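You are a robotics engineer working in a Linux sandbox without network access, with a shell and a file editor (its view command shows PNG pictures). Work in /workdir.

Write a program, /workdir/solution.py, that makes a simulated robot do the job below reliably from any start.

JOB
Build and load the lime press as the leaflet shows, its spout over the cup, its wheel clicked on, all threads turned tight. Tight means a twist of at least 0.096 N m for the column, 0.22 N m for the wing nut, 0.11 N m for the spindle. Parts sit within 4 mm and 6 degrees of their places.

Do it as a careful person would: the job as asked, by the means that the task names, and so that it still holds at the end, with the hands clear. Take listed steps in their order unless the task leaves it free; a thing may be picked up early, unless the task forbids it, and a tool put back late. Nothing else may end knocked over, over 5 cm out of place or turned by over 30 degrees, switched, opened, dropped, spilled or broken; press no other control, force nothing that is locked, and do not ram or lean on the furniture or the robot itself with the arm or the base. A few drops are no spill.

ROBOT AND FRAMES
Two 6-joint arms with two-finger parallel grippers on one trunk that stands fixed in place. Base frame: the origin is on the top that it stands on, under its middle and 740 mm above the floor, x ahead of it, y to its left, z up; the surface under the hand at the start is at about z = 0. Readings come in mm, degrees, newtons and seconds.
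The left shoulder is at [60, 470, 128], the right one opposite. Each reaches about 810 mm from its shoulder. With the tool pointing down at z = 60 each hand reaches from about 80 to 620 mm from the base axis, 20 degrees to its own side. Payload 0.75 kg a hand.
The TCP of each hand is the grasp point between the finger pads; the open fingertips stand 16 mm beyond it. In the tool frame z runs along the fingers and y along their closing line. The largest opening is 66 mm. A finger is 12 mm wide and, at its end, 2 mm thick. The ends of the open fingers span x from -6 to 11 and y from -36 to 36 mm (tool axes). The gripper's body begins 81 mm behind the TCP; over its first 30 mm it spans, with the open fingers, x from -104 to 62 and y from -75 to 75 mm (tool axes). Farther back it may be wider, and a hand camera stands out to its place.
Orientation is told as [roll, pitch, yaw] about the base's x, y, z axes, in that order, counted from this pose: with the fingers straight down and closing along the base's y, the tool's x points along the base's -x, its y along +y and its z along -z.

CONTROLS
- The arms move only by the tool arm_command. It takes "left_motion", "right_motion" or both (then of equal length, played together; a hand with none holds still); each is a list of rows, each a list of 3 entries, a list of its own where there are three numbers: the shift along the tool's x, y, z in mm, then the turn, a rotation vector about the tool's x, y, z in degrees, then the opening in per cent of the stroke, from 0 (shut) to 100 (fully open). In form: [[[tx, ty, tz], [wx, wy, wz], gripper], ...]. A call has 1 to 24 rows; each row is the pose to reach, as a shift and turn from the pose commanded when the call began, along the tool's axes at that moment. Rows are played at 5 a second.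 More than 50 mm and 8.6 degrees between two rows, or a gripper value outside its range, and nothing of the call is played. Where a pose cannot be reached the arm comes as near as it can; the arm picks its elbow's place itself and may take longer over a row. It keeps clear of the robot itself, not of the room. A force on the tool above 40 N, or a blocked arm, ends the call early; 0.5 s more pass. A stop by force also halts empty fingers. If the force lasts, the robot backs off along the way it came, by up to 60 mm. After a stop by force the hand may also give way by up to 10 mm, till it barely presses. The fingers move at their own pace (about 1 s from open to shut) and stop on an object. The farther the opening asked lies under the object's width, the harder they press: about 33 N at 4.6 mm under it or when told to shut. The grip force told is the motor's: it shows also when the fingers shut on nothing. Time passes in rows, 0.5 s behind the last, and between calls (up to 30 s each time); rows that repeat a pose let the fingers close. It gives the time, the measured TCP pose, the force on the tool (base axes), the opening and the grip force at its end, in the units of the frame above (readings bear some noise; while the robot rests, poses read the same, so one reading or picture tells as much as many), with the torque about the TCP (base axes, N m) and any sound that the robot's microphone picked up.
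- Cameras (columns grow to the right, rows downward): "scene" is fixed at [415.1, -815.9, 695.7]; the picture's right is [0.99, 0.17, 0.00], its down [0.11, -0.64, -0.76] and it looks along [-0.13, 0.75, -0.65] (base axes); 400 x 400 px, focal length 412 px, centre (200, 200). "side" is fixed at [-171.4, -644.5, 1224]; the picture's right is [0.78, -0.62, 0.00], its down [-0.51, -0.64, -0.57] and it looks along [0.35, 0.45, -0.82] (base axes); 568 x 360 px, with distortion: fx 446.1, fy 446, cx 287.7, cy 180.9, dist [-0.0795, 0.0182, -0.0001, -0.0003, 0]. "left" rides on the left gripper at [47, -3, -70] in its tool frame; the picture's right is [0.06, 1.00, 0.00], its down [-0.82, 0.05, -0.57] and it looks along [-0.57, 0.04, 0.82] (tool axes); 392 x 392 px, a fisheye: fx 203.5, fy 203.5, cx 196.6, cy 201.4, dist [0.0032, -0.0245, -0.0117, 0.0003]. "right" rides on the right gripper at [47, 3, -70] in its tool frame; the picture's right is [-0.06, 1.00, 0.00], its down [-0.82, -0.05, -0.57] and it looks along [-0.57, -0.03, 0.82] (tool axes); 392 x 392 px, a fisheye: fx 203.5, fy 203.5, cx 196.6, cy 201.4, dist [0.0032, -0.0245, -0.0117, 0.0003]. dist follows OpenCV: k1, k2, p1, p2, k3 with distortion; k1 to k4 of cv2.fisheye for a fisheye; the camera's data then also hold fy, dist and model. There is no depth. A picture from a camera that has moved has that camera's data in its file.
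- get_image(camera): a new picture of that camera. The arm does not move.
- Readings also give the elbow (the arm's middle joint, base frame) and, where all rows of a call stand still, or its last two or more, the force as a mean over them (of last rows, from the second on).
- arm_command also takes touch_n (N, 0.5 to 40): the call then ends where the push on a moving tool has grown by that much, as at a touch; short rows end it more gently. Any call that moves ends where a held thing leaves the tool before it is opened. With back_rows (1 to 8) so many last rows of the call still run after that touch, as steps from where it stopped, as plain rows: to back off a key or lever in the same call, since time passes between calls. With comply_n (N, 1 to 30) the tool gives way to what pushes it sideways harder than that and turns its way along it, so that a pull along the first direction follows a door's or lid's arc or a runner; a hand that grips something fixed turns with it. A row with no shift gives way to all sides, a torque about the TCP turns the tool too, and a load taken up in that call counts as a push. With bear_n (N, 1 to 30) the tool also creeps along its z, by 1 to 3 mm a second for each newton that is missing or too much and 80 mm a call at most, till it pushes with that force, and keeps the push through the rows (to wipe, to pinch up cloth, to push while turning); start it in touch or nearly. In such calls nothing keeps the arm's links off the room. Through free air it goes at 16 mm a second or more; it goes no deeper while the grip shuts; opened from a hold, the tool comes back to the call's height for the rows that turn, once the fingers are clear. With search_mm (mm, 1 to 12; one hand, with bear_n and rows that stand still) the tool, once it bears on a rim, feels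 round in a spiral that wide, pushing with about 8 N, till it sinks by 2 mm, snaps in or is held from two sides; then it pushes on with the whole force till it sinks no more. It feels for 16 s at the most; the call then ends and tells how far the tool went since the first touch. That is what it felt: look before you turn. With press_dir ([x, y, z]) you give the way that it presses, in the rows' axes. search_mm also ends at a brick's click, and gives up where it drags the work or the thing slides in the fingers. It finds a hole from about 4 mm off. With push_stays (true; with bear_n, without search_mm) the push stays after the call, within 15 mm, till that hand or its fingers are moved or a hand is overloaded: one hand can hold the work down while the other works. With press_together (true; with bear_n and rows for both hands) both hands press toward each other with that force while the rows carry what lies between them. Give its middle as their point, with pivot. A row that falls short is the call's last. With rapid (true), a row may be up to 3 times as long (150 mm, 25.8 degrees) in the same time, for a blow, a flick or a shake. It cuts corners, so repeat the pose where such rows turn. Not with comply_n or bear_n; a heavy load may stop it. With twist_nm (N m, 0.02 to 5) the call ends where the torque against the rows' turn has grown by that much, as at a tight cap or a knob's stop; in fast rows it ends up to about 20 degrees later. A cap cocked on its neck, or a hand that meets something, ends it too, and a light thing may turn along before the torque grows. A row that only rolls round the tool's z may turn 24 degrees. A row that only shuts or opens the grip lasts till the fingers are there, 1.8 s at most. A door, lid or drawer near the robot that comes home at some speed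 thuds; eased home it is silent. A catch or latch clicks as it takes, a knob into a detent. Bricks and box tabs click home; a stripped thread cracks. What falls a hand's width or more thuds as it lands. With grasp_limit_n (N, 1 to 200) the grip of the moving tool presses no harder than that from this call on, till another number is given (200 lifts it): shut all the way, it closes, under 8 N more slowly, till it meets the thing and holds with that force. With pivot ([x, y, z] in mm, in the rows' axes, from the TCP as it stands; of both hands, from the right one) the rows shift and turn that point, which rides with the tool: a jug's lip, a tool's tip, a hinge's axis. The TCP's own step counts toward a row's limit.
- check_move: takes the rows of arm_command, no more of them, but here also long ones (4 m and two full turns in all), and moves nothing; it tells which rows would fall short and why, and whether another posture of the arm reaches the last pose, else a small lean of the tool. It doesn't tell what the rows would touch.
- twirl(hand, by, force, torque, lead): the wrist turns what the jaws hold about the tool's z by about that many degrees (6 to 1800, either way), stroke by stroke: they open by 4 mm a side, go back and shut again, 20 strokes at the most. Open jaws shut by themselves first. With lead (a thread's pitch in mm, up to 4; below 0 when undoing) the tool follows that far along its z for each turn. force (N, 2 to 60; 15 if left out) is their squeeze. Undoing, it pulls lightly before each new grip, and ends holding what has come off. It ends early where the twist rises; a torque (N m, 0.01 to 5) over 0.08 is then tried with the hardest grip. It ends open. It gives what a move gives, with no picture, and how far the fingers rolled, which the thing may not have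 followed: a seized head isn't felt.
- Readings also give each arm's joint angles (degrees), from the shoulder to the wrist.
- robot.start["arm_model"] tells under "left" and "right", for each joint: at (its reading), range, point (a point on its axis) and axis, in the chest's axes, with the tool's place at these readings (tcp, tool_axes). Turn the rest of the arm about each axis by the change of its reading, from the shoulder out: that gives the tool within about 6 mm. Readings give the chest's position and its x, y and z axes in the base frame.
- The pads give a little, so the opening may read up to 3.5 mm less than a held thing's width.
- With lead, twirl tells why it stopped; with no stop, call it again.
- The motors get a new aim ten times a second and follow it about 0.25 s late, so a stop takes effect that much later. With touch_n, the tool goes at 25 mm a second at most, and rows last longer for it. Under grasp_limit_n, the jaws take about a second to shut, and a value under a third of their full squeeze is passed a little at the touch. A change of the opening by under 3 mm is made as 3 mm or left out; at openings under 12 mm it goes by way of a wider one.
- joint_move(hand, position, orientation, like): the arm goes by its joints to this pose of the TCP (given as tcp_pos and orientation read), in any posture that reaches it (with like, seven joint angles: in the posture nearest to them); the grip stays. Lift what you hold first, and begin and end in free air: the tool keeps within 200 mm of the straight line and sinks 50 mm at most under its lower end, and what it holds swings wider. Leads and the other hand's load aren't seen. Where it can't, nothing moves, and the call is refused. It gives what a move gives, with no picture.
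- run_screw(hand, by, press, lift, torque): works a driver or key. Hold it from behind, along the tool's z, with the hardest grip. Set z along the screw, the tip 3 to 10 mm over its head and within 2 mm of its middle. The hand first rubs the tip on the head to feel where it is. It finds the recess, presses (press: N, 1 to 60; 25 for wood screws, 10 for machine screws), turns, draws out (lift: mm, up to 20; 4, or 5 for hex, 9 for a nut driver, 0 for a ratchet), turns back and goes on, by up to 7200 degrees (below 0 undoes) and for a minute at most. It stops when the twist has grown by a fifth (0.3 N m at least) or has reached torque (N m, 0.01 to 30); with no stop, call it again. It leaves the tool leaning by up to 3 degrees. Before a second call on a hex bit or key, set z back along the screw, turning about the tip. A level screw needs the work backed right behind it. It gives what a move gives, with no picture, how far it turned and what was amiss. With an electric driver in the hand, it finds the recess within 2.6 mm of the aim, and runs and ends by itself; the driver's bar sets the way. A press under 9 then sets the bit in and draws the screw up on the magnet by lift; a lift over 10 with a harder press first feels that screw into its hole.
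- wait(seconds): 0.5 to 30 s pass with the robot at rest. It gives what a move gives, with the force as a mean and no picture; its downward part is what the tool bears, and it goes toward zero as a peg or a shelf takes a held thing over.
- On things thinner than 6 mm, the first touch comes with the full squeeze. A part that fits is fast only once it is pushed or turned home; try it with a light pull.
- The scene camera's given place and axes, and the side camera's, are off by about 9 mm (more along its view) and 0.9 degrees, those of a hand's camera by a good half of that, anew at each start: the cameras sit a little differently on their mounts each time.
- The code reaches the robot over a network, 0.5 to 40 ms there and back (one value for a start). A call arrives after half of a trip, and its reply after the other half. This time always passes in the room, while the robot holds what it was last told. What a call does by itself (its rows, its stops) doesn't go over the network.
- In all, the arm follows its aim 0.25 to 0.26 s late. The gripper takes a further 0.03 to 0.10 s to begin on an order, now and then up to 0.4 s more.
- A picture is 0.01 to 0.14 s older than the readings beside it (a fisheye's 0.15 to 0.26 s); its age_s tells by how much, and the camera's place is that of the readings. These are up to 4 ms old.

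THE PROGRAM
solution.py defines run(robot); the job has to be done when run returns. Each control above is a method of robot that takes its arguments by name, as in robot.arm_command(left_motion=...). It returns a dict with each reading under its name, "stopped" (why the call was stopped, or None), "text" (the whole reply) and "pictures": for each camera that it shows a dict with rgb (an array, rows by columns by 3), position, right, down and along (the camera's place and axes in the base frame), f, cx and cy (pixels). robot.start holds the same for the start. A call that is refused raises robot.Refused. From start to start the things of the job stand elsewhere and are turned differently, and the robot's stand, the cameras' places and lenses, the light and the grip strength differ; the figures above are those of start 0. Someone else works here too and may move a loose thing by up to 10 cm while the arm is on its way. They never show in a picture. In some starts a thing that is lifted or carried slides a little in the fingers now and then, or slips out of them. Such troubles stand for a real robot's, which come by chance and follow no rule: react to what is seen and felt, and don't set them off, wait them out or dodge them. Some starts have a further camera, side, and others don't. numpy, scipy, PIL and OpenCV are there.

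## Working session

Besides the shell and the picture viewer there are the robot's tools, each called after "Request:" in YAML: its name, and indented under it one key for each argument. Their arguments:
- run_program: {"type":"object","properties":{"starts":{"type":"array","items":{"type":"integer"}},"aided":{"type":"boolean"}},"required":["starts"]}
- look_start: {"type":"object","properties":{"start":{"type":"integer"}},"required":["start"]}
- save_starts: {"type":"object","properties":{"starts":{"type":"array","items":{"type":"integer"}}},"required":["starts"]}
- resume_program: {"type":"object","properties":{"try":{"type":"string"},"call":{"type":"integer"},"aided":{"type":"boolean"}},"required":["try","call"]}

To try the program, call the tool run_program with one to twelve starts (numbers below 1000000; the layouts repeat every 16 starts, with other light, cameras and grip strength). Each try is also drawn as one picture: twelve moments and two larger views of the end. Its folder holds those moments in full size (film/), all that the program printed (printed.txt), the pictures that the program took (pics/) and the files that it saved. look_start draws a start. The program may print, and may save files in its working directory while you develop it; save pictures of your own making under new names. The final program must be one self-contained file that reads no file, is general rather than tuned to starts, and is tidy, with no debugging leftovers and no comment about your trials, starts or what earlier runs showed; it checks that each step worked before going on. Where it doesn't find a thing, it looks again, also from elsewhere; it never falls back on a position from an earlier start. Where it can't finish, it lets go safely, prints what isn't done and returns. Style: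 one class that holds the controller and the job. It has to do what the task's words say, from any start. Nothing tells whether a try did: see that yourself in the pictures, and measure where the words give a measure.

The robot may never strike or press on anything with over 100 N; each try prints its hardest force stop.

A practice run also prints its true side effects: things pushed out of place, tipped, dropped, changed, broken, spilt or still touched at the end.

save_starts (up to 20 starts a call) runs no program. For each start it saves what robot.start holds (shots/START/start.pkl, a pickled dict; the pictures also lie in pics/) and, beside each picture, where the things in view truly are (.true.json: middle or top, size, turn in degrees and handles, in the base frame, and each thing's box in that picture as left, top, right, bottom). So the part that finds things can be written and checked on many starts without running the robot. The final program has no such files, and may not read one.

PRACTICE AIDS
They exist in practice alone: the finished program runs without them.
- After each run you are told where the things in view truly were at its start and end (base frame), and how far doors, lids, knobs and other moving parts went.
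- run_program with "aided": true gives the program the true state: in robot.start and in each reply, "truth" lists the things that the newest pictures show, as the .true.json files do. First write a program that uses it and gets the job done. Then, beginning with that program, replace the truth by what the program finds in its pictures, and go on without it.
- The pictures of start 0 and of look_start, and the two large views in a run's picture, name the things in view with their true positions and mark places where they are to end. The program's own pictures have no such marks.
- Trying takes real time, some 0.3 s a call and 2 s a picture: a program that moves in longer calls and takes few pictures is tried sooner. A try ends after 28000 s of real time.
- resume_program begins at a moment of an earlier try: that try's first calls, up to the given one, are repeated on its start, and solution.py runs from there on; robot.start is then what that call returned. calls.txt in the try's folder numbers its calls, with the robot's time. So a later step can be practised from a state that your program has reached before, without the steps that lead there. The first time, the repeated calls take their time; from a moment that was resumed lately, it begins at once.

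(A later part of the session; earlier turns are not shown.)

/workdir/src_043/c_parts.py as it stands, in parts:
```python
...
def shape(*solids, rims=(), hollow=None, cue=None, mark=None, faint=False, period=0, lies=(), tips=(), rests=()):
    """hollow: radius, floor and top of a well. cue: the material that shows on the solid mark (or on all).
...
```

Request:
run_program:
  starts: [115,116,117,118,119,120,121,122,123,124,125,126]
  aided: false

```text
start 115: the program ran to its end; ended at 2051 s after 1521 calls; force stops 0; side effects: none; picture: runs/043_start115/film.png
truly, at the start (base frame, mm): red press base middle [356.0, 20.0, 30.0], turned -90.0 degrees; blue juice cup middle [198.0, 298.0, 18.0], turned 52.0 degrees; juice pan middle [505.0, 312.0, 24.0], turned -29.0 degrees; black drain disc middle [363.0, 336.0, 14.0], turned -91.0 degrees; steel basket middle [470.0, 197.0, 41.0], turned -91.0 degrees; lime slice middle [242.0, 483.0, 6.0], turned 4.0 degrees; lime slice middle [290.0, 188.0, 16.0], turned 129.0 degrees; wooden plunger middle [377.0, 204.0, 38.0], turned -91.0 degrees; red crossbar middle [401.0, -235.0, 31.0], turned -90.0 degrees; washer middle [336.0, -147.0, 22.0], turned -90.0 degrees; washer middle [276.0, -147.0, 22.0], turned -90.0 degrees; column middle [471.0, -150.0, 94.0], turned -90.0 degrees; wing nut middle [336.0, -215.0, 20.0], turned -90.0 degrees; column middle [471.0, -210.0, 94.0], turned -90.0 degrees; wing nut middle [276.0, -215.0, 20.0], turned -90.0 degrees; spindle middle [492.0, -356.0, 19.0], turned -125.0 degrees
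truly, at the end (base frame, mm): red press base middle [355.0, 20.0, 30.0], turned -90.0 degrees; blue juice cup middle [310.0, 19.0, 36.0], turned 80.0 degrees; juice pan middle [368.0, 20.0, 66.0], turned -90.0 degrees; steel basket middle [377.0, 20.0, 94.0], turned -116.0 degrees; lime slice middle [377.0, 21.0, 89.0], turned -156.0 degrees; lime slice middle [376.0, 21.0, 77.0], turned 118.0 degrees; wooden plunger middle [377.0, 20.0, 123.0], turned -104.0 degrees; red crossbar middle [379.0, 19.0, 165.0], turned -90.0 degrees; washer middle [379.0, 90.0, 170.0], turned -136.0 degrees; washer middle [378.0, -50.0, 170.0], turned -89.0 degrees; column middle [378.0, 90.0, 102.0], turned -77.0 degrees; wing nut middle [378.0, 90.0, 181.0], turned -39.0 degrees; column middle [378.0, -50.0, 102.0], turned -75.0 degrees; wing nut middle [378.0, -50.0, 181.0], turned -131.0 degrees; spindle middle [379.0, 19.0, 191.0], turned -54.0 degrees; black hand wheel middle [379.0, 19.0, 229.0], turned -68.0 degrees
the spindle does not go into its place.
The press is built and loaded.

start 116: the program ran to its end; ended at 2372 s after 1803 calls; force stops 0; side effects: none; picture: runs/043_start116/film.png
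truly, at the start (base frame, mm): red press base middle [355.0, 70.0, 30.0], turned -90.0 degrees; blue juice cup middle [193.0, 352.0, 18.0], turned -63.0 degrees; juice pan middle [499.0, 379.0, 24.0], turned -110.0 degrees; black drain disc middle [346.0, 397.0, 14.0], turned -90.0 degrees; steel basket middle [487.0, 239.0, 41.0], turned -10.0 degrees; lime slice middle [276.0, 323.0, 16.0], turned 90.0 degrees; lime slice middle [276.0, 248.0, 16.0], turned 130.0 degrees; wooden plunger middle [363.0, 265.0, 38.0], turned -90.0 degrees; red crossbar middle [394.0, -181.0, 31.0], turned -93.0 degrees; washer middle [333.0, -90.0, 22.0], turned -93.0 degrees; washer middle [273.0, -87.0, 22.0], turned -93.0 degrees; column middle [468.0, -99.0, 94.0], turned -93.0 degrees; wing nut middle [424.0, -58.0, 9.0], turned 23.0 degrees; column middle [465.0, -159.0, 94.0], turned -93.0 degrees; wing nut middle [200.0, -265.0, 8.0], turned -157.0 degrees; spindle middle [543.0, -168.0, 12.0], turned 80.0 degrees
truly, at the end (base frame, mm): red press base middle [355.0, 70.0, 30.0], turned -90.0 degrees; blue juice cup middle [311.0, 70.0, 36.0], turned -49.0 degrees; juice pan middle [369.0, 70.0, 66.0], turned -91.0 degrees; black drain disc middle [379.0, 70.0, 67.0], turned -121.0 degrees; steel basket middle [379.0, 69.0, 94.0], turned -29.0 degrees; lime slice middle [379.0, 70.0, 89.0], turned 74.0 degrees; lime slice middle [380.0, 69.0, 77.0], turned 126.0 degrees; wooden plunger middle [380.0, 68.0, 123.0], turned -104.0 degrees; red crossbar middle [378.0, 70.0, 165.0], turned -90.0 degrees; washer middle [378.0, 141.0, 170.0], turned -122.0 degrees; washer middle [378.0, 1.0, 170.0], turned -74.0 degrees; column middle [378.0, 140.0, 102.0], turned -36.0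 degrees; wing nut middle [378.0, 0.0, 181.0], turned -38.0 degrees; column middle [378.0, 0.0, 102.0], turned -80.0 degrees; wing nut middle [378.0, 140.0, 181.0], turned 55.0 degrees; spindle middle [547.0, -166.0, 12.0], turned 100.0 degrees
the nut has slipped out of the fingers.
the nut does not go into its place.
the spindle has slipped out of the fingers.
no hand can take the spindle to its place.
no hand can take the spindle to its place.
no hand can take the spindle to its place.
no hand can take the spindle to its place.
no hand can take the spindle to its place.
no hand can take the spindle to its place.
no hand can take the spindle to its place.
no hand can take the spindle to its place.
Stopped: the spindle cannot be fitted. Not fitted: spindle, wheel.

start 117: the program ran to its end; ended at 1885 s after 1318 calls; force stops 0; side effects: none; picture: runs/043_start117/film.png
truly, at the start (base frame, mm): red press base middle [355.0, 20.0, 30.0], turned -90.0 degrees; blue juice cup middle [219.0, 339.0, 18.0], turned 103.0 degrees; juice pan middle [483.0, 345.0, 24.0], turned 178.0 degrees; black drain disc middle [357.0, 340.0, 14.0], turned -94.0 degrees; steel basket middle [481.0, 173.0, 41.0], turned 82.0 degrees; lime slice middle [270.0, 463.0, 6.0], turned 81.0 degrees; lime slice middle [277.0, 195.0, 16.0], turned 126.0 degrees; wooden plunger middle [365.0, 207.0, 38.0], turned -94.0 degrees; red crossbar middle [401.0, -235.0, 31.0], turned -90.0 degrees; washer middle [336.0, -147.0, 22.0], turned -90.0 degrees; washer middle [276.0, -147.0, 22.0], turned -90.0 degrees; column middle [471.0, -150.0, 94.0], turned -90.0 degrees; wing nut middle [440.0, -308.0, 18.0], turned -87.0 degrees; column middle [471.0, -210.0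, 94.0], turned -90.0 degrees; wing nut middle [276.0, -215.0, 20.0], turned -90.0 degrees; spindle middle [402.0, -416.0, 12.0], turned 124.0 degrees
truly, at the end (base frame, mm): red press base middle [355.0, 20.0, 30.0], turned -90.0 degrees; blue juice cup middle [310.0, 19.0, 36.0], turned 105.0 degrees; juice pan middle [370.0, 21.0, 66.0], turned -91.0 degrees; black drain disc middle [379.0, 21.0, 67.0], turned -122.0 degrees; steel basket middle [379.0, 21.0, 94.0], turned 52.0 degrees; lime slice middle [378.0, 20.0, 77.0], turned 22.0 degrees; lime slice middle [379.0, 20.0, 89.0], turned 111.0 degrees; wooden plunger middle [380.0, 21.0, 123.0], turned -112.0 degrees; red crossbar middle [379.0, 21.0, 165.0], turned -90.0 degrees; washer middle [379.0, 90.0, 170.0], turned -166.0 degrees; washer middle [378.0, -49.0, 170.0], turned -122.0 degrees; column middle [378.0, 90.0, 102.0], turned -62.0 degrees; wing nut middle [378.0, 90.0, 181.0], turned 129.0 degrees; column middle [378.0, -50.0, 102.0], turned -61.0 degrees; wing nut middle [378.0, -50.0, 181.0], turned -55.0 degrees; spindle middle [379.0, 21.0, 191.0], turned -76.0 degrees
The press is built and loaded.

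start 118: the program ran to its end; ended at 1974 s after 1431 calls; force stops 0; side effects: none; picture: runs/043_start118/film.png
truly, at the start (base frame, mm): red press base middle [355.0, 20.0, 30.0], turned -90.0 degrees; blue juice cup middle [212.0, 359.0, 18.0], turned 158.0 degrees; juice pan middle [502.0, 357.0, 23.0], turned -25.0 degrees; black drain disc middle [346.0, 380.0, 14.0], turned -75.0 degrees; steel basket middle [482.0, 196.0, 41.0], turned 30.0 degrees; lime slice middle [235.0, 466.0, 6.0], turned -43.0 degrees; lime slice middle [281.0, 188.0, 16.0], turned 131.0 degrees; wooden plunger middle [367.0, 207.0, 38.0], turned -89.0 degrees; red crossbar middle [401.0, -235.0, 31.0], turned -90.0 degrees; washer middle [336.0, -147.0, 22.0], turned -90.0 degrees; washer middle [276.0, -147.0, 22.0], turned -90.0 degrees; column middle [471.0, -150.0, 94.0], turned -90.0 degrees; wing nut middle [448.0, -353.0, 18.0], turned 77.0 degrees; column middle [471.0, -210.0, 94.0], turned -90.0 degrees; wing nut middle [276.0, -215.0, 20.0], turned -90.0 degrees; spindle middle [484.0, -98.0, 12.0], turned 56.0 degrees
truly, at the end (base frame, mm): red press base middle [355.0, 20.0, 30.0], turned -90.0 degrees; blue juice cup middle [310.0, 19.0, 36.0], turned 173.0 degrees; juice pan middle [369.0, 21.0, 66.0], turned -92.0 degrees; black drain disc middle [378.0, 21.0, 67.0], turned -28.0 degrees; steel basket middle [379.0, 20.0, 94.0], turned 4.0 degrees; lime slice middle [379.0, 21.0, 89.0], turned 18.0 degrees; lime slice middle [379.0, 20.0, 77.0], turned 134.0 degrees; wooden plunger middle [380.0, 20.0, 123.0], turned -106.0 degrees; red crossbar middle [378.0, 21.0, 165.0], turned -91.0 degrees; washer middle [378.0,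 90.0, 170.0], turned -90.0 degrees; column middle [378.0, 90.0, 102.0], turned -60.0 degrees; wing nut middle [378.0, 90.0, 181.0], turned 141.0 degrees; column middle [378.0, -50.0, 102.0], turned -61.0 degrees; wing nut middle [378.0, -50.0, 181.0], turned 171.0 degrees; spindle middle [378.0, 21.0, 191.0], turned -109.0 degrees; black hand wheel middle [378.0, 21.0, 229.0], turned 34.0 degrees
the washer is not in the fingers.
The press is built and loaded.

start 119: the program ran to its end; ended at 1846 s after 1367 calls; force stops 0; side effects: none; picture: runs/043_start119/film.png
truly, at the start (base frame, mm): red press base middle [356.0, -80.0, 30.0], turned -90.0 degrees; blue juice cup middle [233.0, 335.0, 18.0], turned -98.0 degrees; juice pan middle [512.0, 224.0, 22.0], turned -135.0 degrees; black drain disc middle [346.0, 247.0, 14.0], turned -90.0 degrees; steel basket middle [477.0, 98.0, 41.0], turned 134.0 degrees; lime slice middle [193.0, 197.0, 6.0], turned 86.0 degrees; lime slice middle [276.0, 98.0, 16.0], turned 130.0 degrees; wooden plunger middle [363.0, 115.0, 38.0], turned -90.0 degrees; red crossbar middle [400.0, -361.0, 31.0], turned -86.0 degrees; washer middle [329.0, -278.0, 22.0], turned -86.0 degrees; washer middle [269.0, -282.0, 22.0], turned -86.0 degrees; column middle [463.0, -271.0, 94.0], turned -86.0 degrees; wing nut middle [334.0, -345.0, 20.0], turned -86.0 degrees; column middle [468.0, -330.0, 94.0], turned -86.0 degrees; wing nut middle [272.0, -453.0, 18.0], turned 3.0 degrees; spindle middle [519.0, -377.0, 19.0], turned -21.0 degrees
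truly, at the end (base frame, mm): red press base middle [355.0, -80.0, 30.0], turned -90.0 degrees; blue juice cup middle [310.0, -81.0, 36.0], turned -113.0 degrees; juice pan middle [369.0, -81.0, 66.0], turned -89.0 degrees; black drain disc middle [378.0, -81.0, 67.0], turned -60.0 degrees; steel basket middle [378.0, -81.0, 94.0], turned 121.0 degrees; lime slice middle [380.0, -81.0, 89.0], turned -60.0 degrees; lime slice middle [377.0, -82.0, 77.0], turned 99.0 degrees; wooden plunger middle [380.0, -81.0, 123.0], turned -106.0 degrees; red crossbar middle [377.0, -81.0, 165.0], turned -90.0 degrees; washer middle [377.0, -150.0, 170.0], turned -72.0 degrees; washer middle [378.0, -10.0, 170.0], turned -52.0 degrees; column middle [378.0, -10.0, 102.0], turned -71.0 degrees; wing nut middle [378.0, -150.0, 181.0], turned -56.0 degrees; column middle [378.0, -150.0, 102.0], turned -55.0 degrees; wing nut middle [378.0, -10.0, 181.0], turned 37.0 degrees; spindle middle [377.0, -81.0, 191.0], turned -150.0 degrees
the pan does not go into its place.
The press is built and loaded.

start 120: the program ran to its end; ended at 1859 s after 1317 calls; force stops 0; side effects: none; picture: runs/043_start120/film.png
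truly, at the start (base frame, mm): red press base middle [356.0, 20.0, 30.0], turned -90.0 degrees; blue juice cup middle [266.0, 416.0, 18.0], turned 77.0 degrees; juice pan middle [521.0, 360.0, 18.0], turned 106.0 degrees; black drain disc middle [336.0, 366.0, 14.0], turned -90.0 degrees; steel basket middle [478.0, 226.0, 41.0], turned -164.0 degrees; lime slice middle [160.0, 298.0, 6.0], turned -79.0 degrees; lime slice middle [269.0, 194.0, 16.0], turned 131.0 degrees; wooden plunger middle [356.0, 212.0, 38.0], turned -89.0 degrees; red crossbar middle [409.0, -250.0, 31.0], turned -94.0 degrees; washer middle [350.0, -157.0, 22.0], turned -94.0 degrees; washer middle [290.0, -153.0, 22.0], turned -94.0 degrees; column middle [485.0, -170.0, 94.0], turned -94.0 degrees; wing nut middle [346.0, -225.0, 20.0], turned -94.0 degrees; column middle [481.0, -229.0, 94.0], turned -94.0 degrees; wing nut middle [286.0, -221.0, 20.0], turned -94.0 degrees; spindle middle [411.0, -376.0, 19.0], turned -30.0 degrees
truly, at the end (base frame, mm): red press base middle [356.0, 20.0, 30.0], turned -90.0 degrees; blue juice cup middle [310.0, 20.0, 36.0], turned 63.0 degrees; juice pan middle [369.0, 21.0, 66.0], turned -91.0 degrees; black drain disc middle [379.0, 21.0, 67.0], turned -134.0 degrees; steel basket middle [378.0, 20.0, 94.0], turned 167.0 degrees; lime slice middle [378.0, 21.0, 89.0], turned -83.0 degrees; lime slice middle [378.0, 21.0, 77.0], turned 126.0 degrees; wooden plunger middle [379.0, 20.0, 123.0], turned -102.0 degrees; red crossbar middle [379.0, 20.0, 165.0], turned -90.0 degrees; washer middle [379.0, -49.0, 170.0], turned -50.0 degrees; washer middle [379.0, 90.0, 170.0], turned -62.0 degrees; column middle [378.0, 90.0, 102.0], turned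 -78.0 degrees; wing nut middle [378.0, 90.0, 181.0], turned -58.0 degrees; column middle [378.0, -50.0, 102.0], turned -97.0 degrees; wing nut middle [378.0, -50.0, 181.0], turned -145.0 degrees; spindle middle [379.0, 20.0, 191.0], turned -111.0 degrees
The press is built and loaded.

start 121: the program ran to its end; ended at 2005 s after 1929 calls; force stops 0; side effects: none; picture: runs/043_start121/film.png
truly, at the start (base frame, mm): red press base middle [306.0, -30.0, 30.0], turned -90.0 degrees; blue juice cup middle [204.0, 346.0, 28.0], turned -47.0 degrees; juice pan middle [459.0, 327.0, 21.0], turned -133.0 degrees; black drain disc middle [333.0, 342.0, 14.0], turned -13.0 degrees; steel basket middle [424.0, 203.0, 41.0], turned -166.0 degrees; lime slice middle [135.0, 268.0, 6.0], turned 6.0 degrees; lime slice middle [224.0, 151.0, 16.0], turned 128.0 degrees; wooden plunger middle [311.0, 166.0, 38.0], turned -92.0 degrees; red crossbar middle [348.0, -305.0, 31.0], turned -90.0 degrees; washer middle [283.0, -217.0, 22.0], turned -90.0 degrees; washer middle [223.0, -216.0, 22.0], turned -90.0 degrees; column middle [418.0, -221.0, 94.0], turned -90.0 degrees; wing nut middle [283.0, -285.0, 20.0], turned -90.0 degrees; column middle [418.0, -281.0, 94.0], turned -90.0 degrees; wing nut middle [168.0, -410.0, 10.0], turned 86.0 degrees; spindle middle [423.0, -313.0, 22.0], turned 98.0 degrees
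truly, at the end (base frame, mm): red press base middle [305.0, -30.0, 30.0], turned -90.0 degrees; blue juice cup middle [259.0, -30.0, 36.0], turned -37.0 degrees; juice pan middle [319.0, -29.0, 66.0], turned -90.0 degrees; black drain disc middle [328.0, -29.0, 67.0], turned -45.0 degrees; steel basket middle [329.0, -29.0, 94.0], turned 177.0 degrees; lime slice middle [328.0, -31.0, 89.0], turned 20.0 degrees; lime slice middle [329.0, -30.0, 77.0], turned 128.0 degrees; wooden plunger middle [329.0, -30.0, 123.0], turned -104.0 degrees; red crossbar middle [328.0, -29.0, 165.0], turned -90.0 degrees; washer middle [328.0, 41.0, 170.0], turned -63.0 degrees; washer middle [328.0, -99.0, 170.0], turned -105.0 degrees; column middle [328.0, 40.0, 102.0], turned -85.0 degrees; wing nut middle [328.0, -100.0, 181.0], turned -37.0 degrees; column middle [328.0, -100.0, 102.0], turned -61.0 degrees; wing nut middle [328.0, 40.0, 181.0], turned 97.0 degrees; spindle middle [328.0, -29.0, 191.0], turned -70.0 degrees
the nut does not go into its place.
the nut is not on its thread.
The press is built and loaded.

start 122: the program ran to its end; ended at 1955 s after 1429 calls; force stops 0; side effects: none; picture: runs/043_start122/film.png
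truly, at the start (base frame, mm): red press base middle [356.0, -80.0, 30.0], turned -90.0 degrees; blue juice cup middle [195.0, 195.0, 18.0], turned 23.0 degrees; juice pan middle [506.0, 227.0, 24.0], turned -72.0 degrees; black drain disc middle [319.0, 298.0, 13.0], turned -1.0 degrees; steel basket middle [474.0, 89.0, 41.0], turned 2.0 degrees; lime slice middle [164.0, 314.0, 6.0], turned -27.0 degrees; lime slice middle [276.0, 98.0, 16.0], turned 130.0 degrees; wooden plunger middle [363.0, 115.0, 38.0], turned -90.0 degrees; red crossbar middle [401.0, -335.0, 31.0], turned -90.0 degrees; washer middle [336.0, -247.0, 22.0], turned -90.0 degrees; washer middle [276.0, -247.0, 22.0], turned -90.0 degrees; column middle [471.0, -250.0, 94.0], turned -90.0 degrees; wing nut middle [336.0, -315.0, 20.0], turned -90.0 degrees; column middle [471.0, -310.0, 94.0], turned -90.0 degrees; wing nut middle [214.0, -450.0, 8.0], turned 88.0 degrees; spindle middle [420.0, -462.0, 19.0], turned -31.0 degrees
truly, at the end (base frame, mm): red press base middle [355.0, -80.0, 30.0], turned -90.0 degrees; blue juice cup middle [309.0, -81.0, 36.0], turned 21.0 degrees; juice pan middle [368.0, -80.0, 66.0], turned -88.0 degrees; steel basket middle [378.0, -79.0, 94.0], turned -14.0 degrees; lime slice middle [380.0, -79.0, 77.0], turned -179.0 degrees; wooden plunger middle [379.0, -78.0, 123.0], turned -105.0 degrees; red crossbar middle [378.0, -80.0, 165.0], turned -89.0 degrees; column middle [378.0, -10.0, 102.0], turned -59.0 degrees; column middle [378.0, -150.0, 102.0], turned -60.0 degrees; wing nut middle [378.0, -150.0, 181.0], turned 128.0 degrees; spindle middle [378.0, -80.0, 191.0], turned -124.0 degrees; black hand wheel middle [378.0, -80.0, 229.0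], turned 110.0 degrees; brown parts board middle [370.0, -335.0, 20.0], turned -90.0 degrees; white parts board middle [371.0, 175.0, 5.0], turned -90.0 degrees; press leaflet middle [628.0, -105.0, 133.0], turned -89.0 degrees
the basket does not sit in its place.
the nut has slipped out of the fingers.
The press is built and loaded.

start 123: the program ran to its end; ended at 1810 s after 1290 calls; force stops 0; side effects: none; picture: runs/043_start123/film.png
truly, at the start (base frame, mm): red press base middle [355.0, 20.0, 30.0], turned -90.0 degrees; blue juice cup middle [262.0, 419.0, 18.0], turned 0.0 degrees; juice pan middle [495.0, 355.0, 24.0], turned -46.0 degrees; black drain disc middle [354.0, 370.0, 14.0], turned 5.0 degrees; steel basket middle [470.0, 215.0, 41.0], turned -98.0 degrees; lime slice middle [193.0, 381.0, 6.0], turned -63.0 degrees; lime slice middle [276.0, 198.0, 16.0], turned 130.0 degrees; wooden plunger middle [363.0, 215.0, 38.0], turned -90.0 degrees; red crossbar middle [406.0, -252.0, 31.0], turned -89.0 degrees; washer middle [339.0, -166.0, 22.0], turned -89.0 degrees; washer middle [279.0, -167.0, 22.0], turned -89.0 degrees; column middle [474.0, -166.0, 94.0], turned -89.0 degrees; wing nut middle [393.0, -368.0, 18.0], turned -5.0 degrees; column middle [476.0, -226.0, 94.0], turned -89.0 degrees; wing nut middle [230.0, -301.0, 8.0], turned -20.0 degrees; spindle middle [517.0, -293.0, 15.0], turned -104.0 degrees
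truly, at the end (base frame, mm): red press base middle [356.0, 20.0, 30.0], turned -90.0 degrees; blue juice cup middle [309.0, 19.0, 36.0], turned -16.0 degrees; juice pan middle [368.0, 21.0, 66.0], turned -91.0 degrees; black drain disc middle [378.0, 20.0, 67.0], turned -52.0 degrees; steel basket middle [378.0, 21.0, 94.0], turned -127.0 degrees; lime slice middle [380.0, 21.0, 89.0], turned 27.0 degrees; lime slice middle [380.0, 22.0, 77.0], turned 129.0 degrees; wooden plunger middle [379.0, 22.0, 123.0], turned -105.0 degrees; red crossbar middle [379.0, 20.0, 165.0], turned -90.0 degrees; washer middle [378.0, 90.0, 170.0], turned 150.0 degrees; washer middle [378.0, -50.0, 170.0], turned -75.0 degrees; column middle [378.0, 90.0, 102.0], turned -60.0 degrees; wing nut middle [378.0, 90.0, 181.0], turned 141.0 degrees; column middle [378.0, -50.0, 102.0], turned -62.0 degrees; wing nut middle [378.0, -50.0, 181.0], turned 140.0 degrees; spindle middle [379.0, 20.0, 191.0], turned -160.0 degrees
the disc has slipped out of the fingers.
something is in the way to the spindle.
The press is built and loaded.

start 124: the program ran to its end; ended at 1778 s after 1295 calls; force stops 0; side effects: none; picture: runs/043_start124/film.png
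truly, at the start (base frame, mm): red press base middle [306.0, -30.0, 30.0], turned -90.0 degrees; blue juice cup middle [178.0, 389.0, 18.0], turned 44.0 degrees; juice pan middle [436.0, 301.0, 24.0], turned 24.0 degrees; black drain disc middle [292.0, 334.0, 14.0], turned -4.0 degrees; steel basket middle [428.0, 186.0, 41.0], turned 17.0 degrees; lime slice middle [115.0, 243.0, 6.0], turned -149.0 degrees; lime slice middle [226.0, 148.0, 16.0], turned 130.0 degrees; wooden plunger middle [313.0, 165.0, 38.0], turned -90.0 degrees; red crossbar middle [351.0, -285.0, 31.0], turned -90.0 degrees; washer middle [286.0, -197.0, 22.0], turned -90.0 degrees; washer middle [226.0, -197.0, 22.0], turned -90.0 degrees; column middle [421.0, -200.0, 94.0], turned -90.0 degrees; wing nut middle [325.0, -418.0, 8.0], turned -62.0 degrees; column middle [421.0, -260.0, 94.0], turned -90.0 degrees; wing nut middle [173.0, -399.0, 8.0], turned -157.0 degrees; spindle middle [460.0, -383.0, 16.0], turned 72.0 degrees
truly, at the end (base frame, mm): red press base middle [305.0, -30.0, 30.0], turned -90.0 degrees; blue juice cup middle [260.0, -31.0, 36.0], turned 75.0 degrees; juice pan middle [319.0, -30.0, 66.0], turned -89.0 degrees; black drain disc middle [328.0, -29.0, 67.0], turned -31.0 degrees; steel basket middle [328.0, -30.0, 94.0], turned -14.0 degrees; lime slice middle [328.0, -29.0, 77.0], turned -129.0 degrees; lime slice middle [328.0, -29.0, 89.0], turned 129.0 degrees; wooden plunger middle [329.0, -31.0, 123.0], turned -105.0 degrees; red crossbar middle [328.0, -30.0, 165.0], turned -90.0 degrees; washer middle [327.0, -99.0, 170.0], turned 0.0 degrees; washer middle [328.0, 41.0, 170.0], turned -136.0 degrees; column middle [328.0, 40.0, 102.0], turned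 -46.0 degrees; wing nut middle [328.0, -100.0, 181.0], turned 143.0 degrees; column middle [328.0, -100.0, 102.0], turned -60.0 degrees; wing nut middle [328.0, 40.0, 181.0], turned 142.0 degrees; spindle middle [328.0, -30.0, 191.0], turned -70.0 degrees
the plunger does not sit in its place.
the column is not in the fingers.
The press is built and loaded.

start 125: the program ran to its end; ended at 1776 s after 1292 calls; force stops 0; side effects: none; picture: runs/043_start125/film.png
truly, at the start (base frame, mm): red press base middle [355.0, 20.0, 30.0], turned -90.0 degrees; blue juice cup middle [172.0, 323.0, 18.0], turned -125.0 degrees; juice pan middle [469.0, 293.0, 24.0], turned -86.0 degrees; black drain disc middle [355.0, 367.0, 14.0], turned 9.0 degrees; steel basket middle [452.0, 205.0, 41.0], turned -89.0 degrees; lime slice middle [249.0, 366.0, 16.0], turned 170.0 degrees; lime slice middle [272.0, 189.0, 16.0], turned 131.0 degrees; wooden plunger middle [359.0, 208.0, 38.0], turned -89.0 degrees; red crossbar middle [401.0, -235.0, 31.0], turned -90.0 degrees; washer middle [336.0, -147.0, 22.0], turned -90.0 degrees; washer middle [276.0, -147.0, 22.0], turned -90.0 degrees; column middle [471.0, -150.0, 94.0], turned -90.0 degrees; wing nut middle [336.0, -215.0, 20.0], turned -90.0 degrees; column middle [471.0, -210.0, 94.0], turned -90.0 degrees; wing nut middle [198.0, -313.0, 8.0], turned 52.0 degrees; spindle middle [421.0, -89.0, 12.0], turned 89.0 degrees
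truly, at the end (base frame, mm): red press base middle [355.0, 20.0, 30.0], turned -90.0 degrees; blue juice cup middle [311.0, 20.0, 36.0], turned -98.0 degrees; juice pan middle [369.0, 21.0, 66.0], turned -91.0 degrees; black drain disc middle [378.0, 21.0, 67.0], turned -35.0 degrees; steel basket middle [378.0, 21.0, 94.0], turned -116.0 degrees; lime slice middle [379.0, 20.0, 89.0], turned 141.0 degrees; lime slice middle [379.0, 19.0, 77.0], turned 130.0 degrees; wooden plunger middle [379.0, 21.0, 123.0], turned -102.0 degrees; red crossbar middle [378.0, 21.0, 165.0], turned -90.0 degrees; washer middle [377.0, 90.0, 170.0], turned -155.0 degrees; washer middle [377.0, -49.0, 170.0], turned -104.0 degrees; column middle [378.0, 90.0, 102.0], turned -60.0 degrees; wing nut middle [378.0, -50.0, 181.0], turned -54.0 degrees; column middle [378.0, -50.0, 102.0], turned -58.0 degrees; wing nut middle [378.0, 90.0, 181.0], turned 129.0 degrees; spindle middle [378.0, 21.0, 191.0], turned 101.0 degrees
The press is built and loaded.

start 126: the program ran to its end; ended at 2258 s after 1700 calls; force stops 0; side effects: none; picture: runs/043_start126/film.png
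truly, at the start (base frame, mm): red press base middle [356.0, -80.0, 30.0], turned -90.0 degrees; blue juice cup middle [267.0, 311.0, 23.0], turned 94.0 degrees; juice pan middle [496.0, 308.0, 18.0], turned 164.0 degrees; black drain disc middle [368.0, 299.0, 13.0], turned 130.0 degrees; steel basket middle [463.0, 201.0, 41.0], turned 96.0 degrees; lime slice middle [276.0, 173.0, 16.0], turned 90.0 degrees; lime slice middle [276.0, 98.0, 16.0], turned 130.0 degrees; wooden plunger middle [363.0, 115.0, 38.0], turned -90.0 degrees; red crossbar middle [401.0, -340.0, 31.0], turned -86.0 degrees; washer middle [330.0, -257.0, 22.0], turned -86.0 degrees; washer middle [270.0, -261.0, 22.0], turned -86.0 degrees; column middle [465.0, -250.0, 94.0], turned -86.0 degrees; wing nut middle [335.0, -325.0, 20.0], turned -86.0 degrees; column middle [469.0, -310.0, 94.0], turned -86.0 degrees; wing nut middle [275.0, -329.0, 20.0], turned -86.0 degrees; spindle middle [475.0, -357.0, 22.0], turned 7.0 degrees
truly, at the end (base frame, mm): red press base middle [355.0, -80.0, 30.0], turned -90.0 degrees; blue juice cup middle [309.0, -79.0, 36.0], turned 110.0 degrees; juice pan middle [369.0, -79.0, 66.0], turned -90.0 degrees; black drain disc middle [379.0, -79.0, 67.0], turned 8.0 degrees; steel basket middle [379.0, -80.0, 94.0], turned 40.0 degrees; lime slice middle [380.0, -82.0, 89.0], turned 99.0 degrees; wooden plunger middle [379.0, -81.0, 123.0], turned -106.0 degrees; red crossbar middle [377.0, -81.0, 165.0], turned -90.0 degrees; washer middle [378.0, -9.0, 170.0], turned -100.0 degrees; washer middle [378.0, -150.0, 170.0], turned -72.0 degrees; column middle [378.0, -10.0, 102.0], turned -62.0 degrees; wing nut middle [378.0, -10.0, 181.0], turned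 -145.0 degrees; column middle [378.0, -150.0, 102.0], turned -56.0 degrees; wing nut middle [378.0, -150.0, 181.0], turned -70.0 degrees; spindle middle [377.0, -81.0, 191.0], turned -84.0 degrees; black hand wheel middle [377.0, -81.0, 229.0], turned 34.0 degrees
the crossbar does not go into its place.
the nut is not on its thread.
the wheel has slipped out of the fingers.
The press is built and loaded.
```

```bash
cd /workdir; md5sum solution.py solution_043.py; ls runs/043_start116 runs/043_start116/film; for s in 115 116 117 118 119 120 121 122 123 124 125 126; do echo "--- $s"; cat runs/043_start$s/printed.txt | sort | uniq -c; done
```

```text
82a1c4dc8d387be8a2012d0122d72e8e  solution.py
82a1c4dc8d387be8a2012d0122d72e8e  solution_043.py
runs/043_start116:
calls.txt
film
film.png
pics
printed.txt
solution.py

runs/043_start116/film:
00_0s.png
01_49s.png
02_143s.png
03_227s.png
04_351s.png
05_539s.png
06_827s.png
07_1021s.png
08_1257s.png
09_1547s.png
10_2011s.png
11_2372s.png
--- 115
      1 The press is built and loaded.
      1 the spindle does not go into its place.
--- 116
      1 Stopped: the spindle cannot be fitted. Not fitted: spindle, wheel.
      8 no hand can take the spindle to its place.
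      1 the nut does not go into its place.
      1 the nut has slipped out of the fingers.
      1 the spindle has slipped out of the fingers.
--- 117
      1 The press is built and loaded.
--- 118
      1 The press is built and loaded.
      1 the washer is not in the fingers.
--- 119
      1 The press is built and loaded.
      1 the pan does not go into its place.
--- 120
      1 The press is built and loaded.
--- 121
      1 The press is built and loaded.
      1 the nut does not go into its place.
      1 the nut is not on its thread.
--- 122
      1 The press is built and loaded.
      1 the basket does not sit in its place.
      1 the nut has slipped out of the fingers.
--- 123
      1 The press is built and loaded.
      1 something is in the way to the spindle.
      1 the disc has slipped out of the fingers.
--- 124
      1 The press is built and loaded.
      1 the column is not in the fingers.
      1 the plunger does not sit in its place.
--- 125
      1 The press is built and loaded.
--- 126
      1 The press is built and loaded.
      1 the crossbar does not go into its place.
      1 the nut is not on its thread.
      1 the wheel has slipped out of the fingers.
```

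View /workdir/runs/043_start116/film.png

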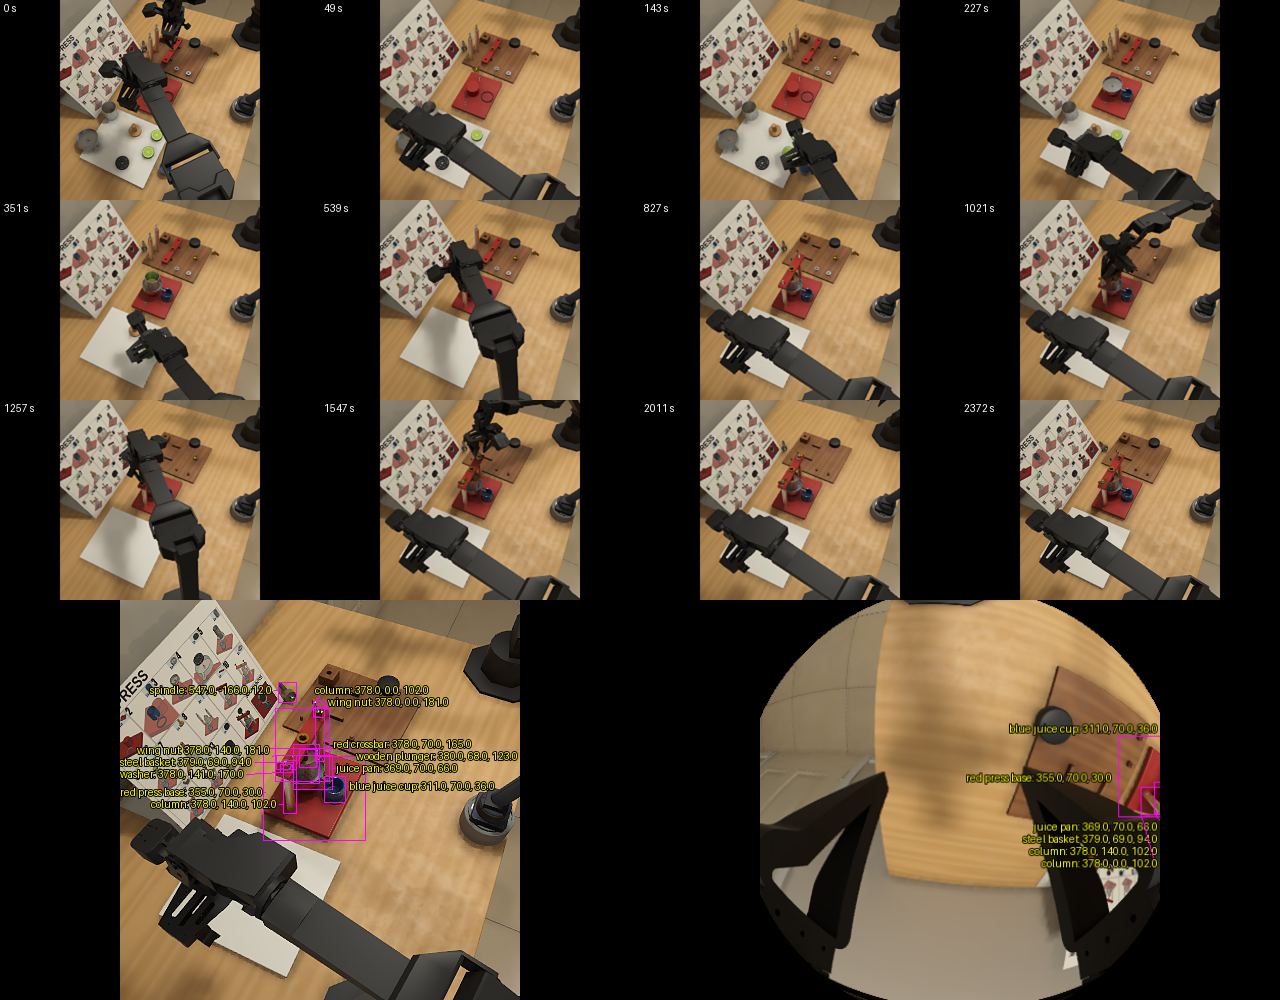

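```bash
cd /workdir; python3 - <<'EOF'
import cv2,glob,numpy as np
ims=[]
for s in range(115,127):
    f=sorted(glob.glob(f'runs/043_start{s}/film/*.png'))[-1]; a=cv2.imread(f)
    r=a[...,2].astype(int)-a[...,1]; m=(r>75)&(a[...,1]<60)
    n,lab,st,cen=cv2.connectedComponentsWithStats(cv2.dilate(m.astype(np.uint8),np.ones((9,9),np.uint8))); k=1+st[1:,4].argmax(); x,y=cen[k].astype(int)
    x=int(np.clip(x,80,a.shape[1]-80)); y=int(np.clip(y-20,80,a.shape[0]-80))
    c=cv2.resize(a[y-80:y+80,x-80:x+80],(400,400),interpolation=cv2.INTER_CUBIC); cv2.putText(c,str(s),(8,28),0,1,(255,255,255),2); ims.append(c)
cv2.imwrite('v/end043.png',np.vstack([np.hstack(ims[i:i+4]) for i in (0,4,8)]))
EOF
```

```text
(no output)
```

View /workdir/v/end043.png

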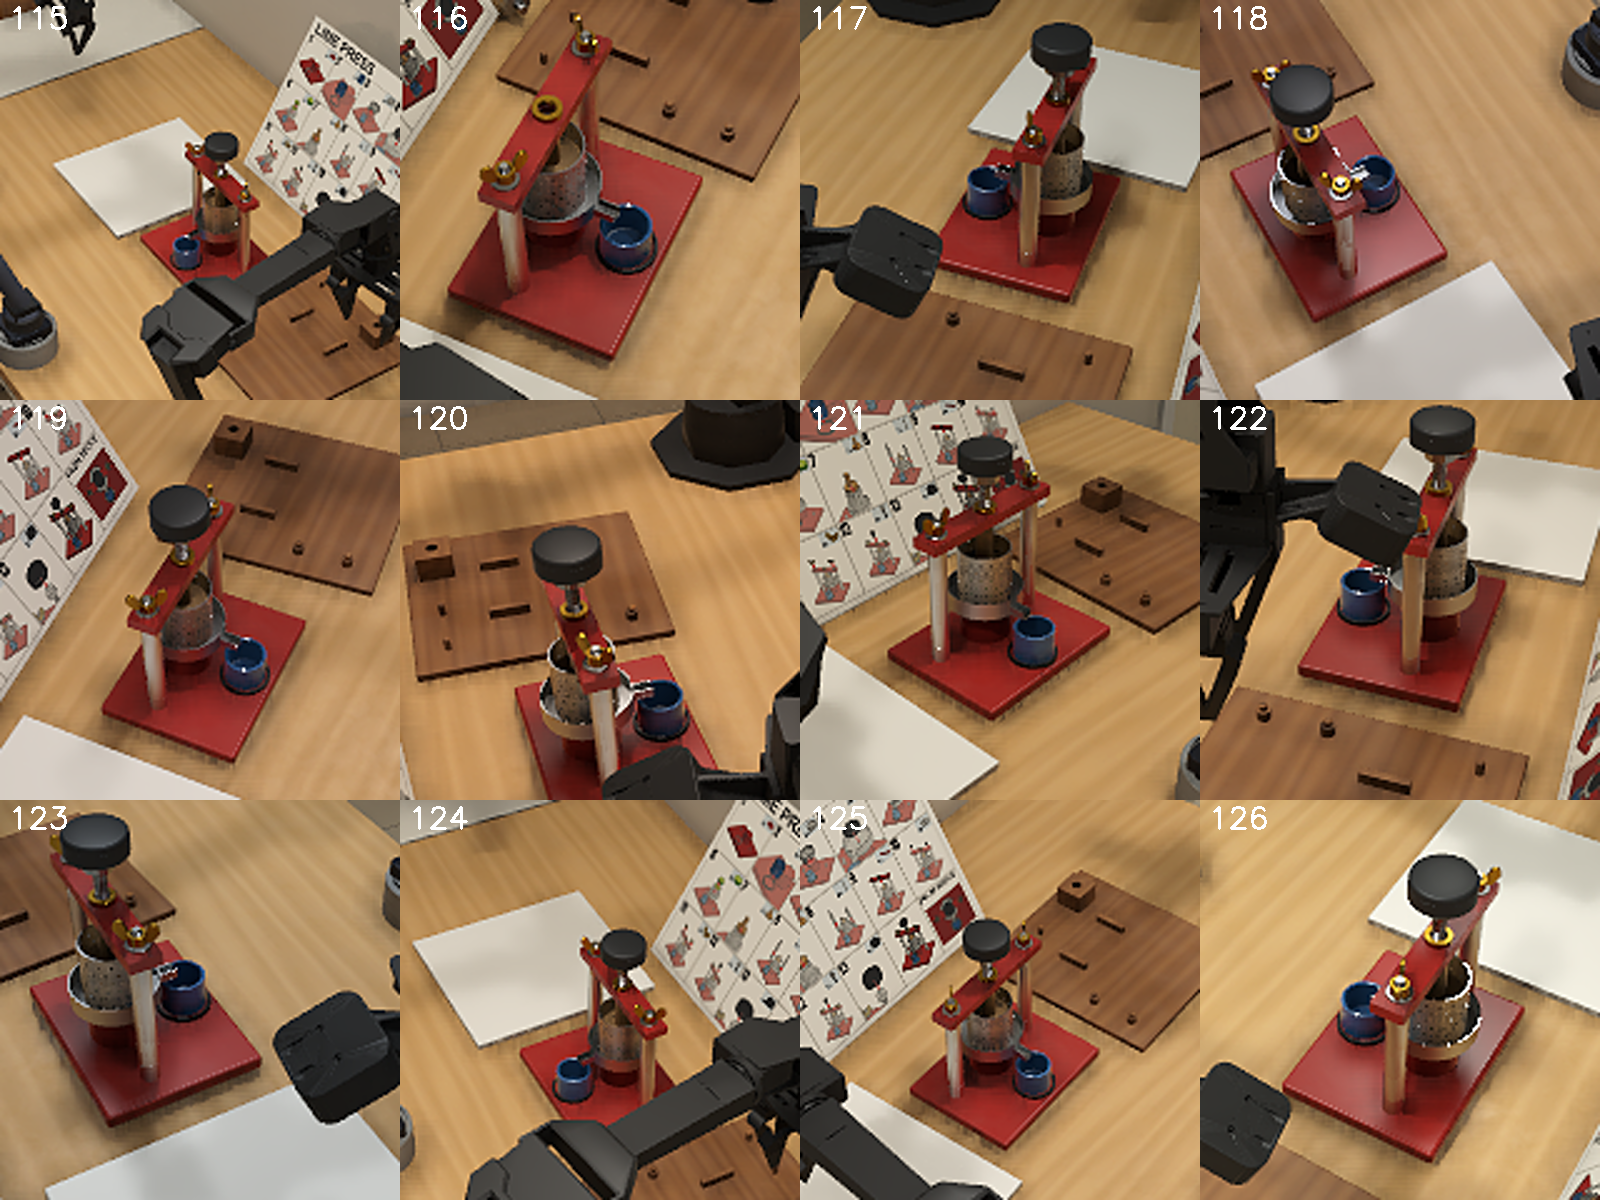

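```bash
cd /workdir; cmp solution.py runs/043_start122/solution.py && echo same; python3 - <<'EOF'
import cv2,glob,re,numpy as np
F=sorted(glob.glob('runs/043_start122/pics/*.png'),key=lambda f:int(re.findall(r'(\d+)_',f.split('/')[-1])[0])); print(len(F),F[-4:])
cv2.imwrite('v/s.png',np.hstack([cv2.resize(cv2.imread(f)[::-1,::-1],(520,520),interpolation=cv2.INTER_CUBIC) for f in F[-3:]]))
EOF
```

```text
same
194 ['runs/043_start122/pics/1464_right.png', 'runs/043_start122/pics/1478_right.png', 'runs/043_start122/pics/1491_right.png', 'runs/043_start122/pics/1494_right.png']
```

View /workdir/v/s.png

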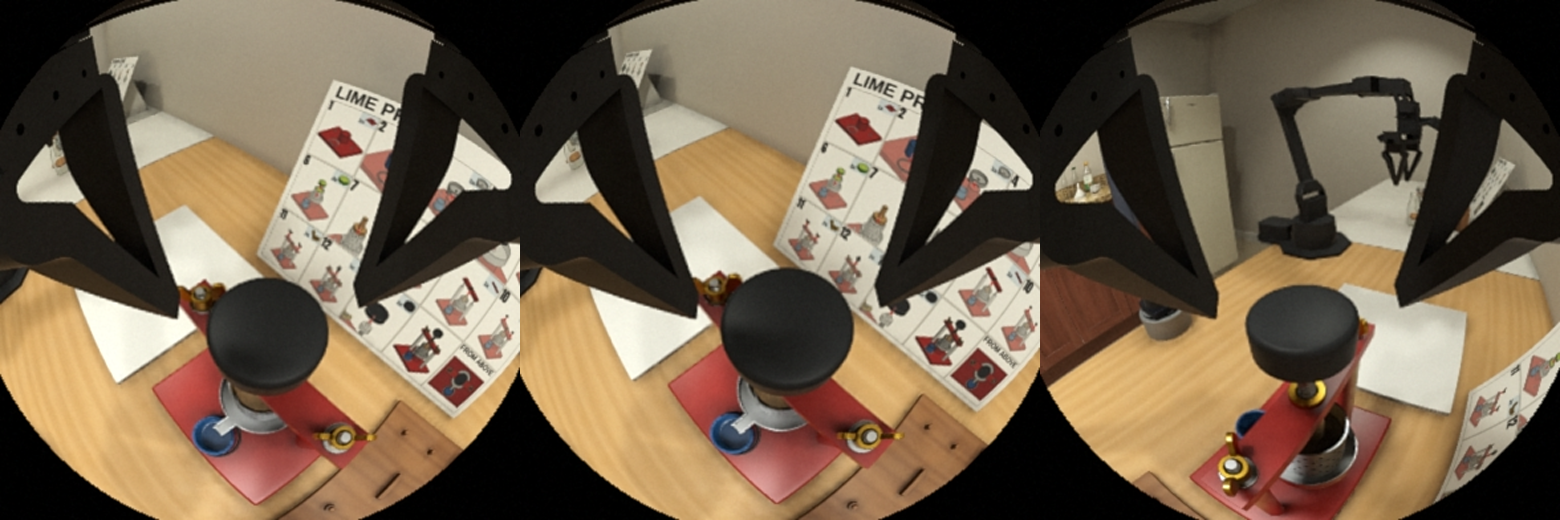

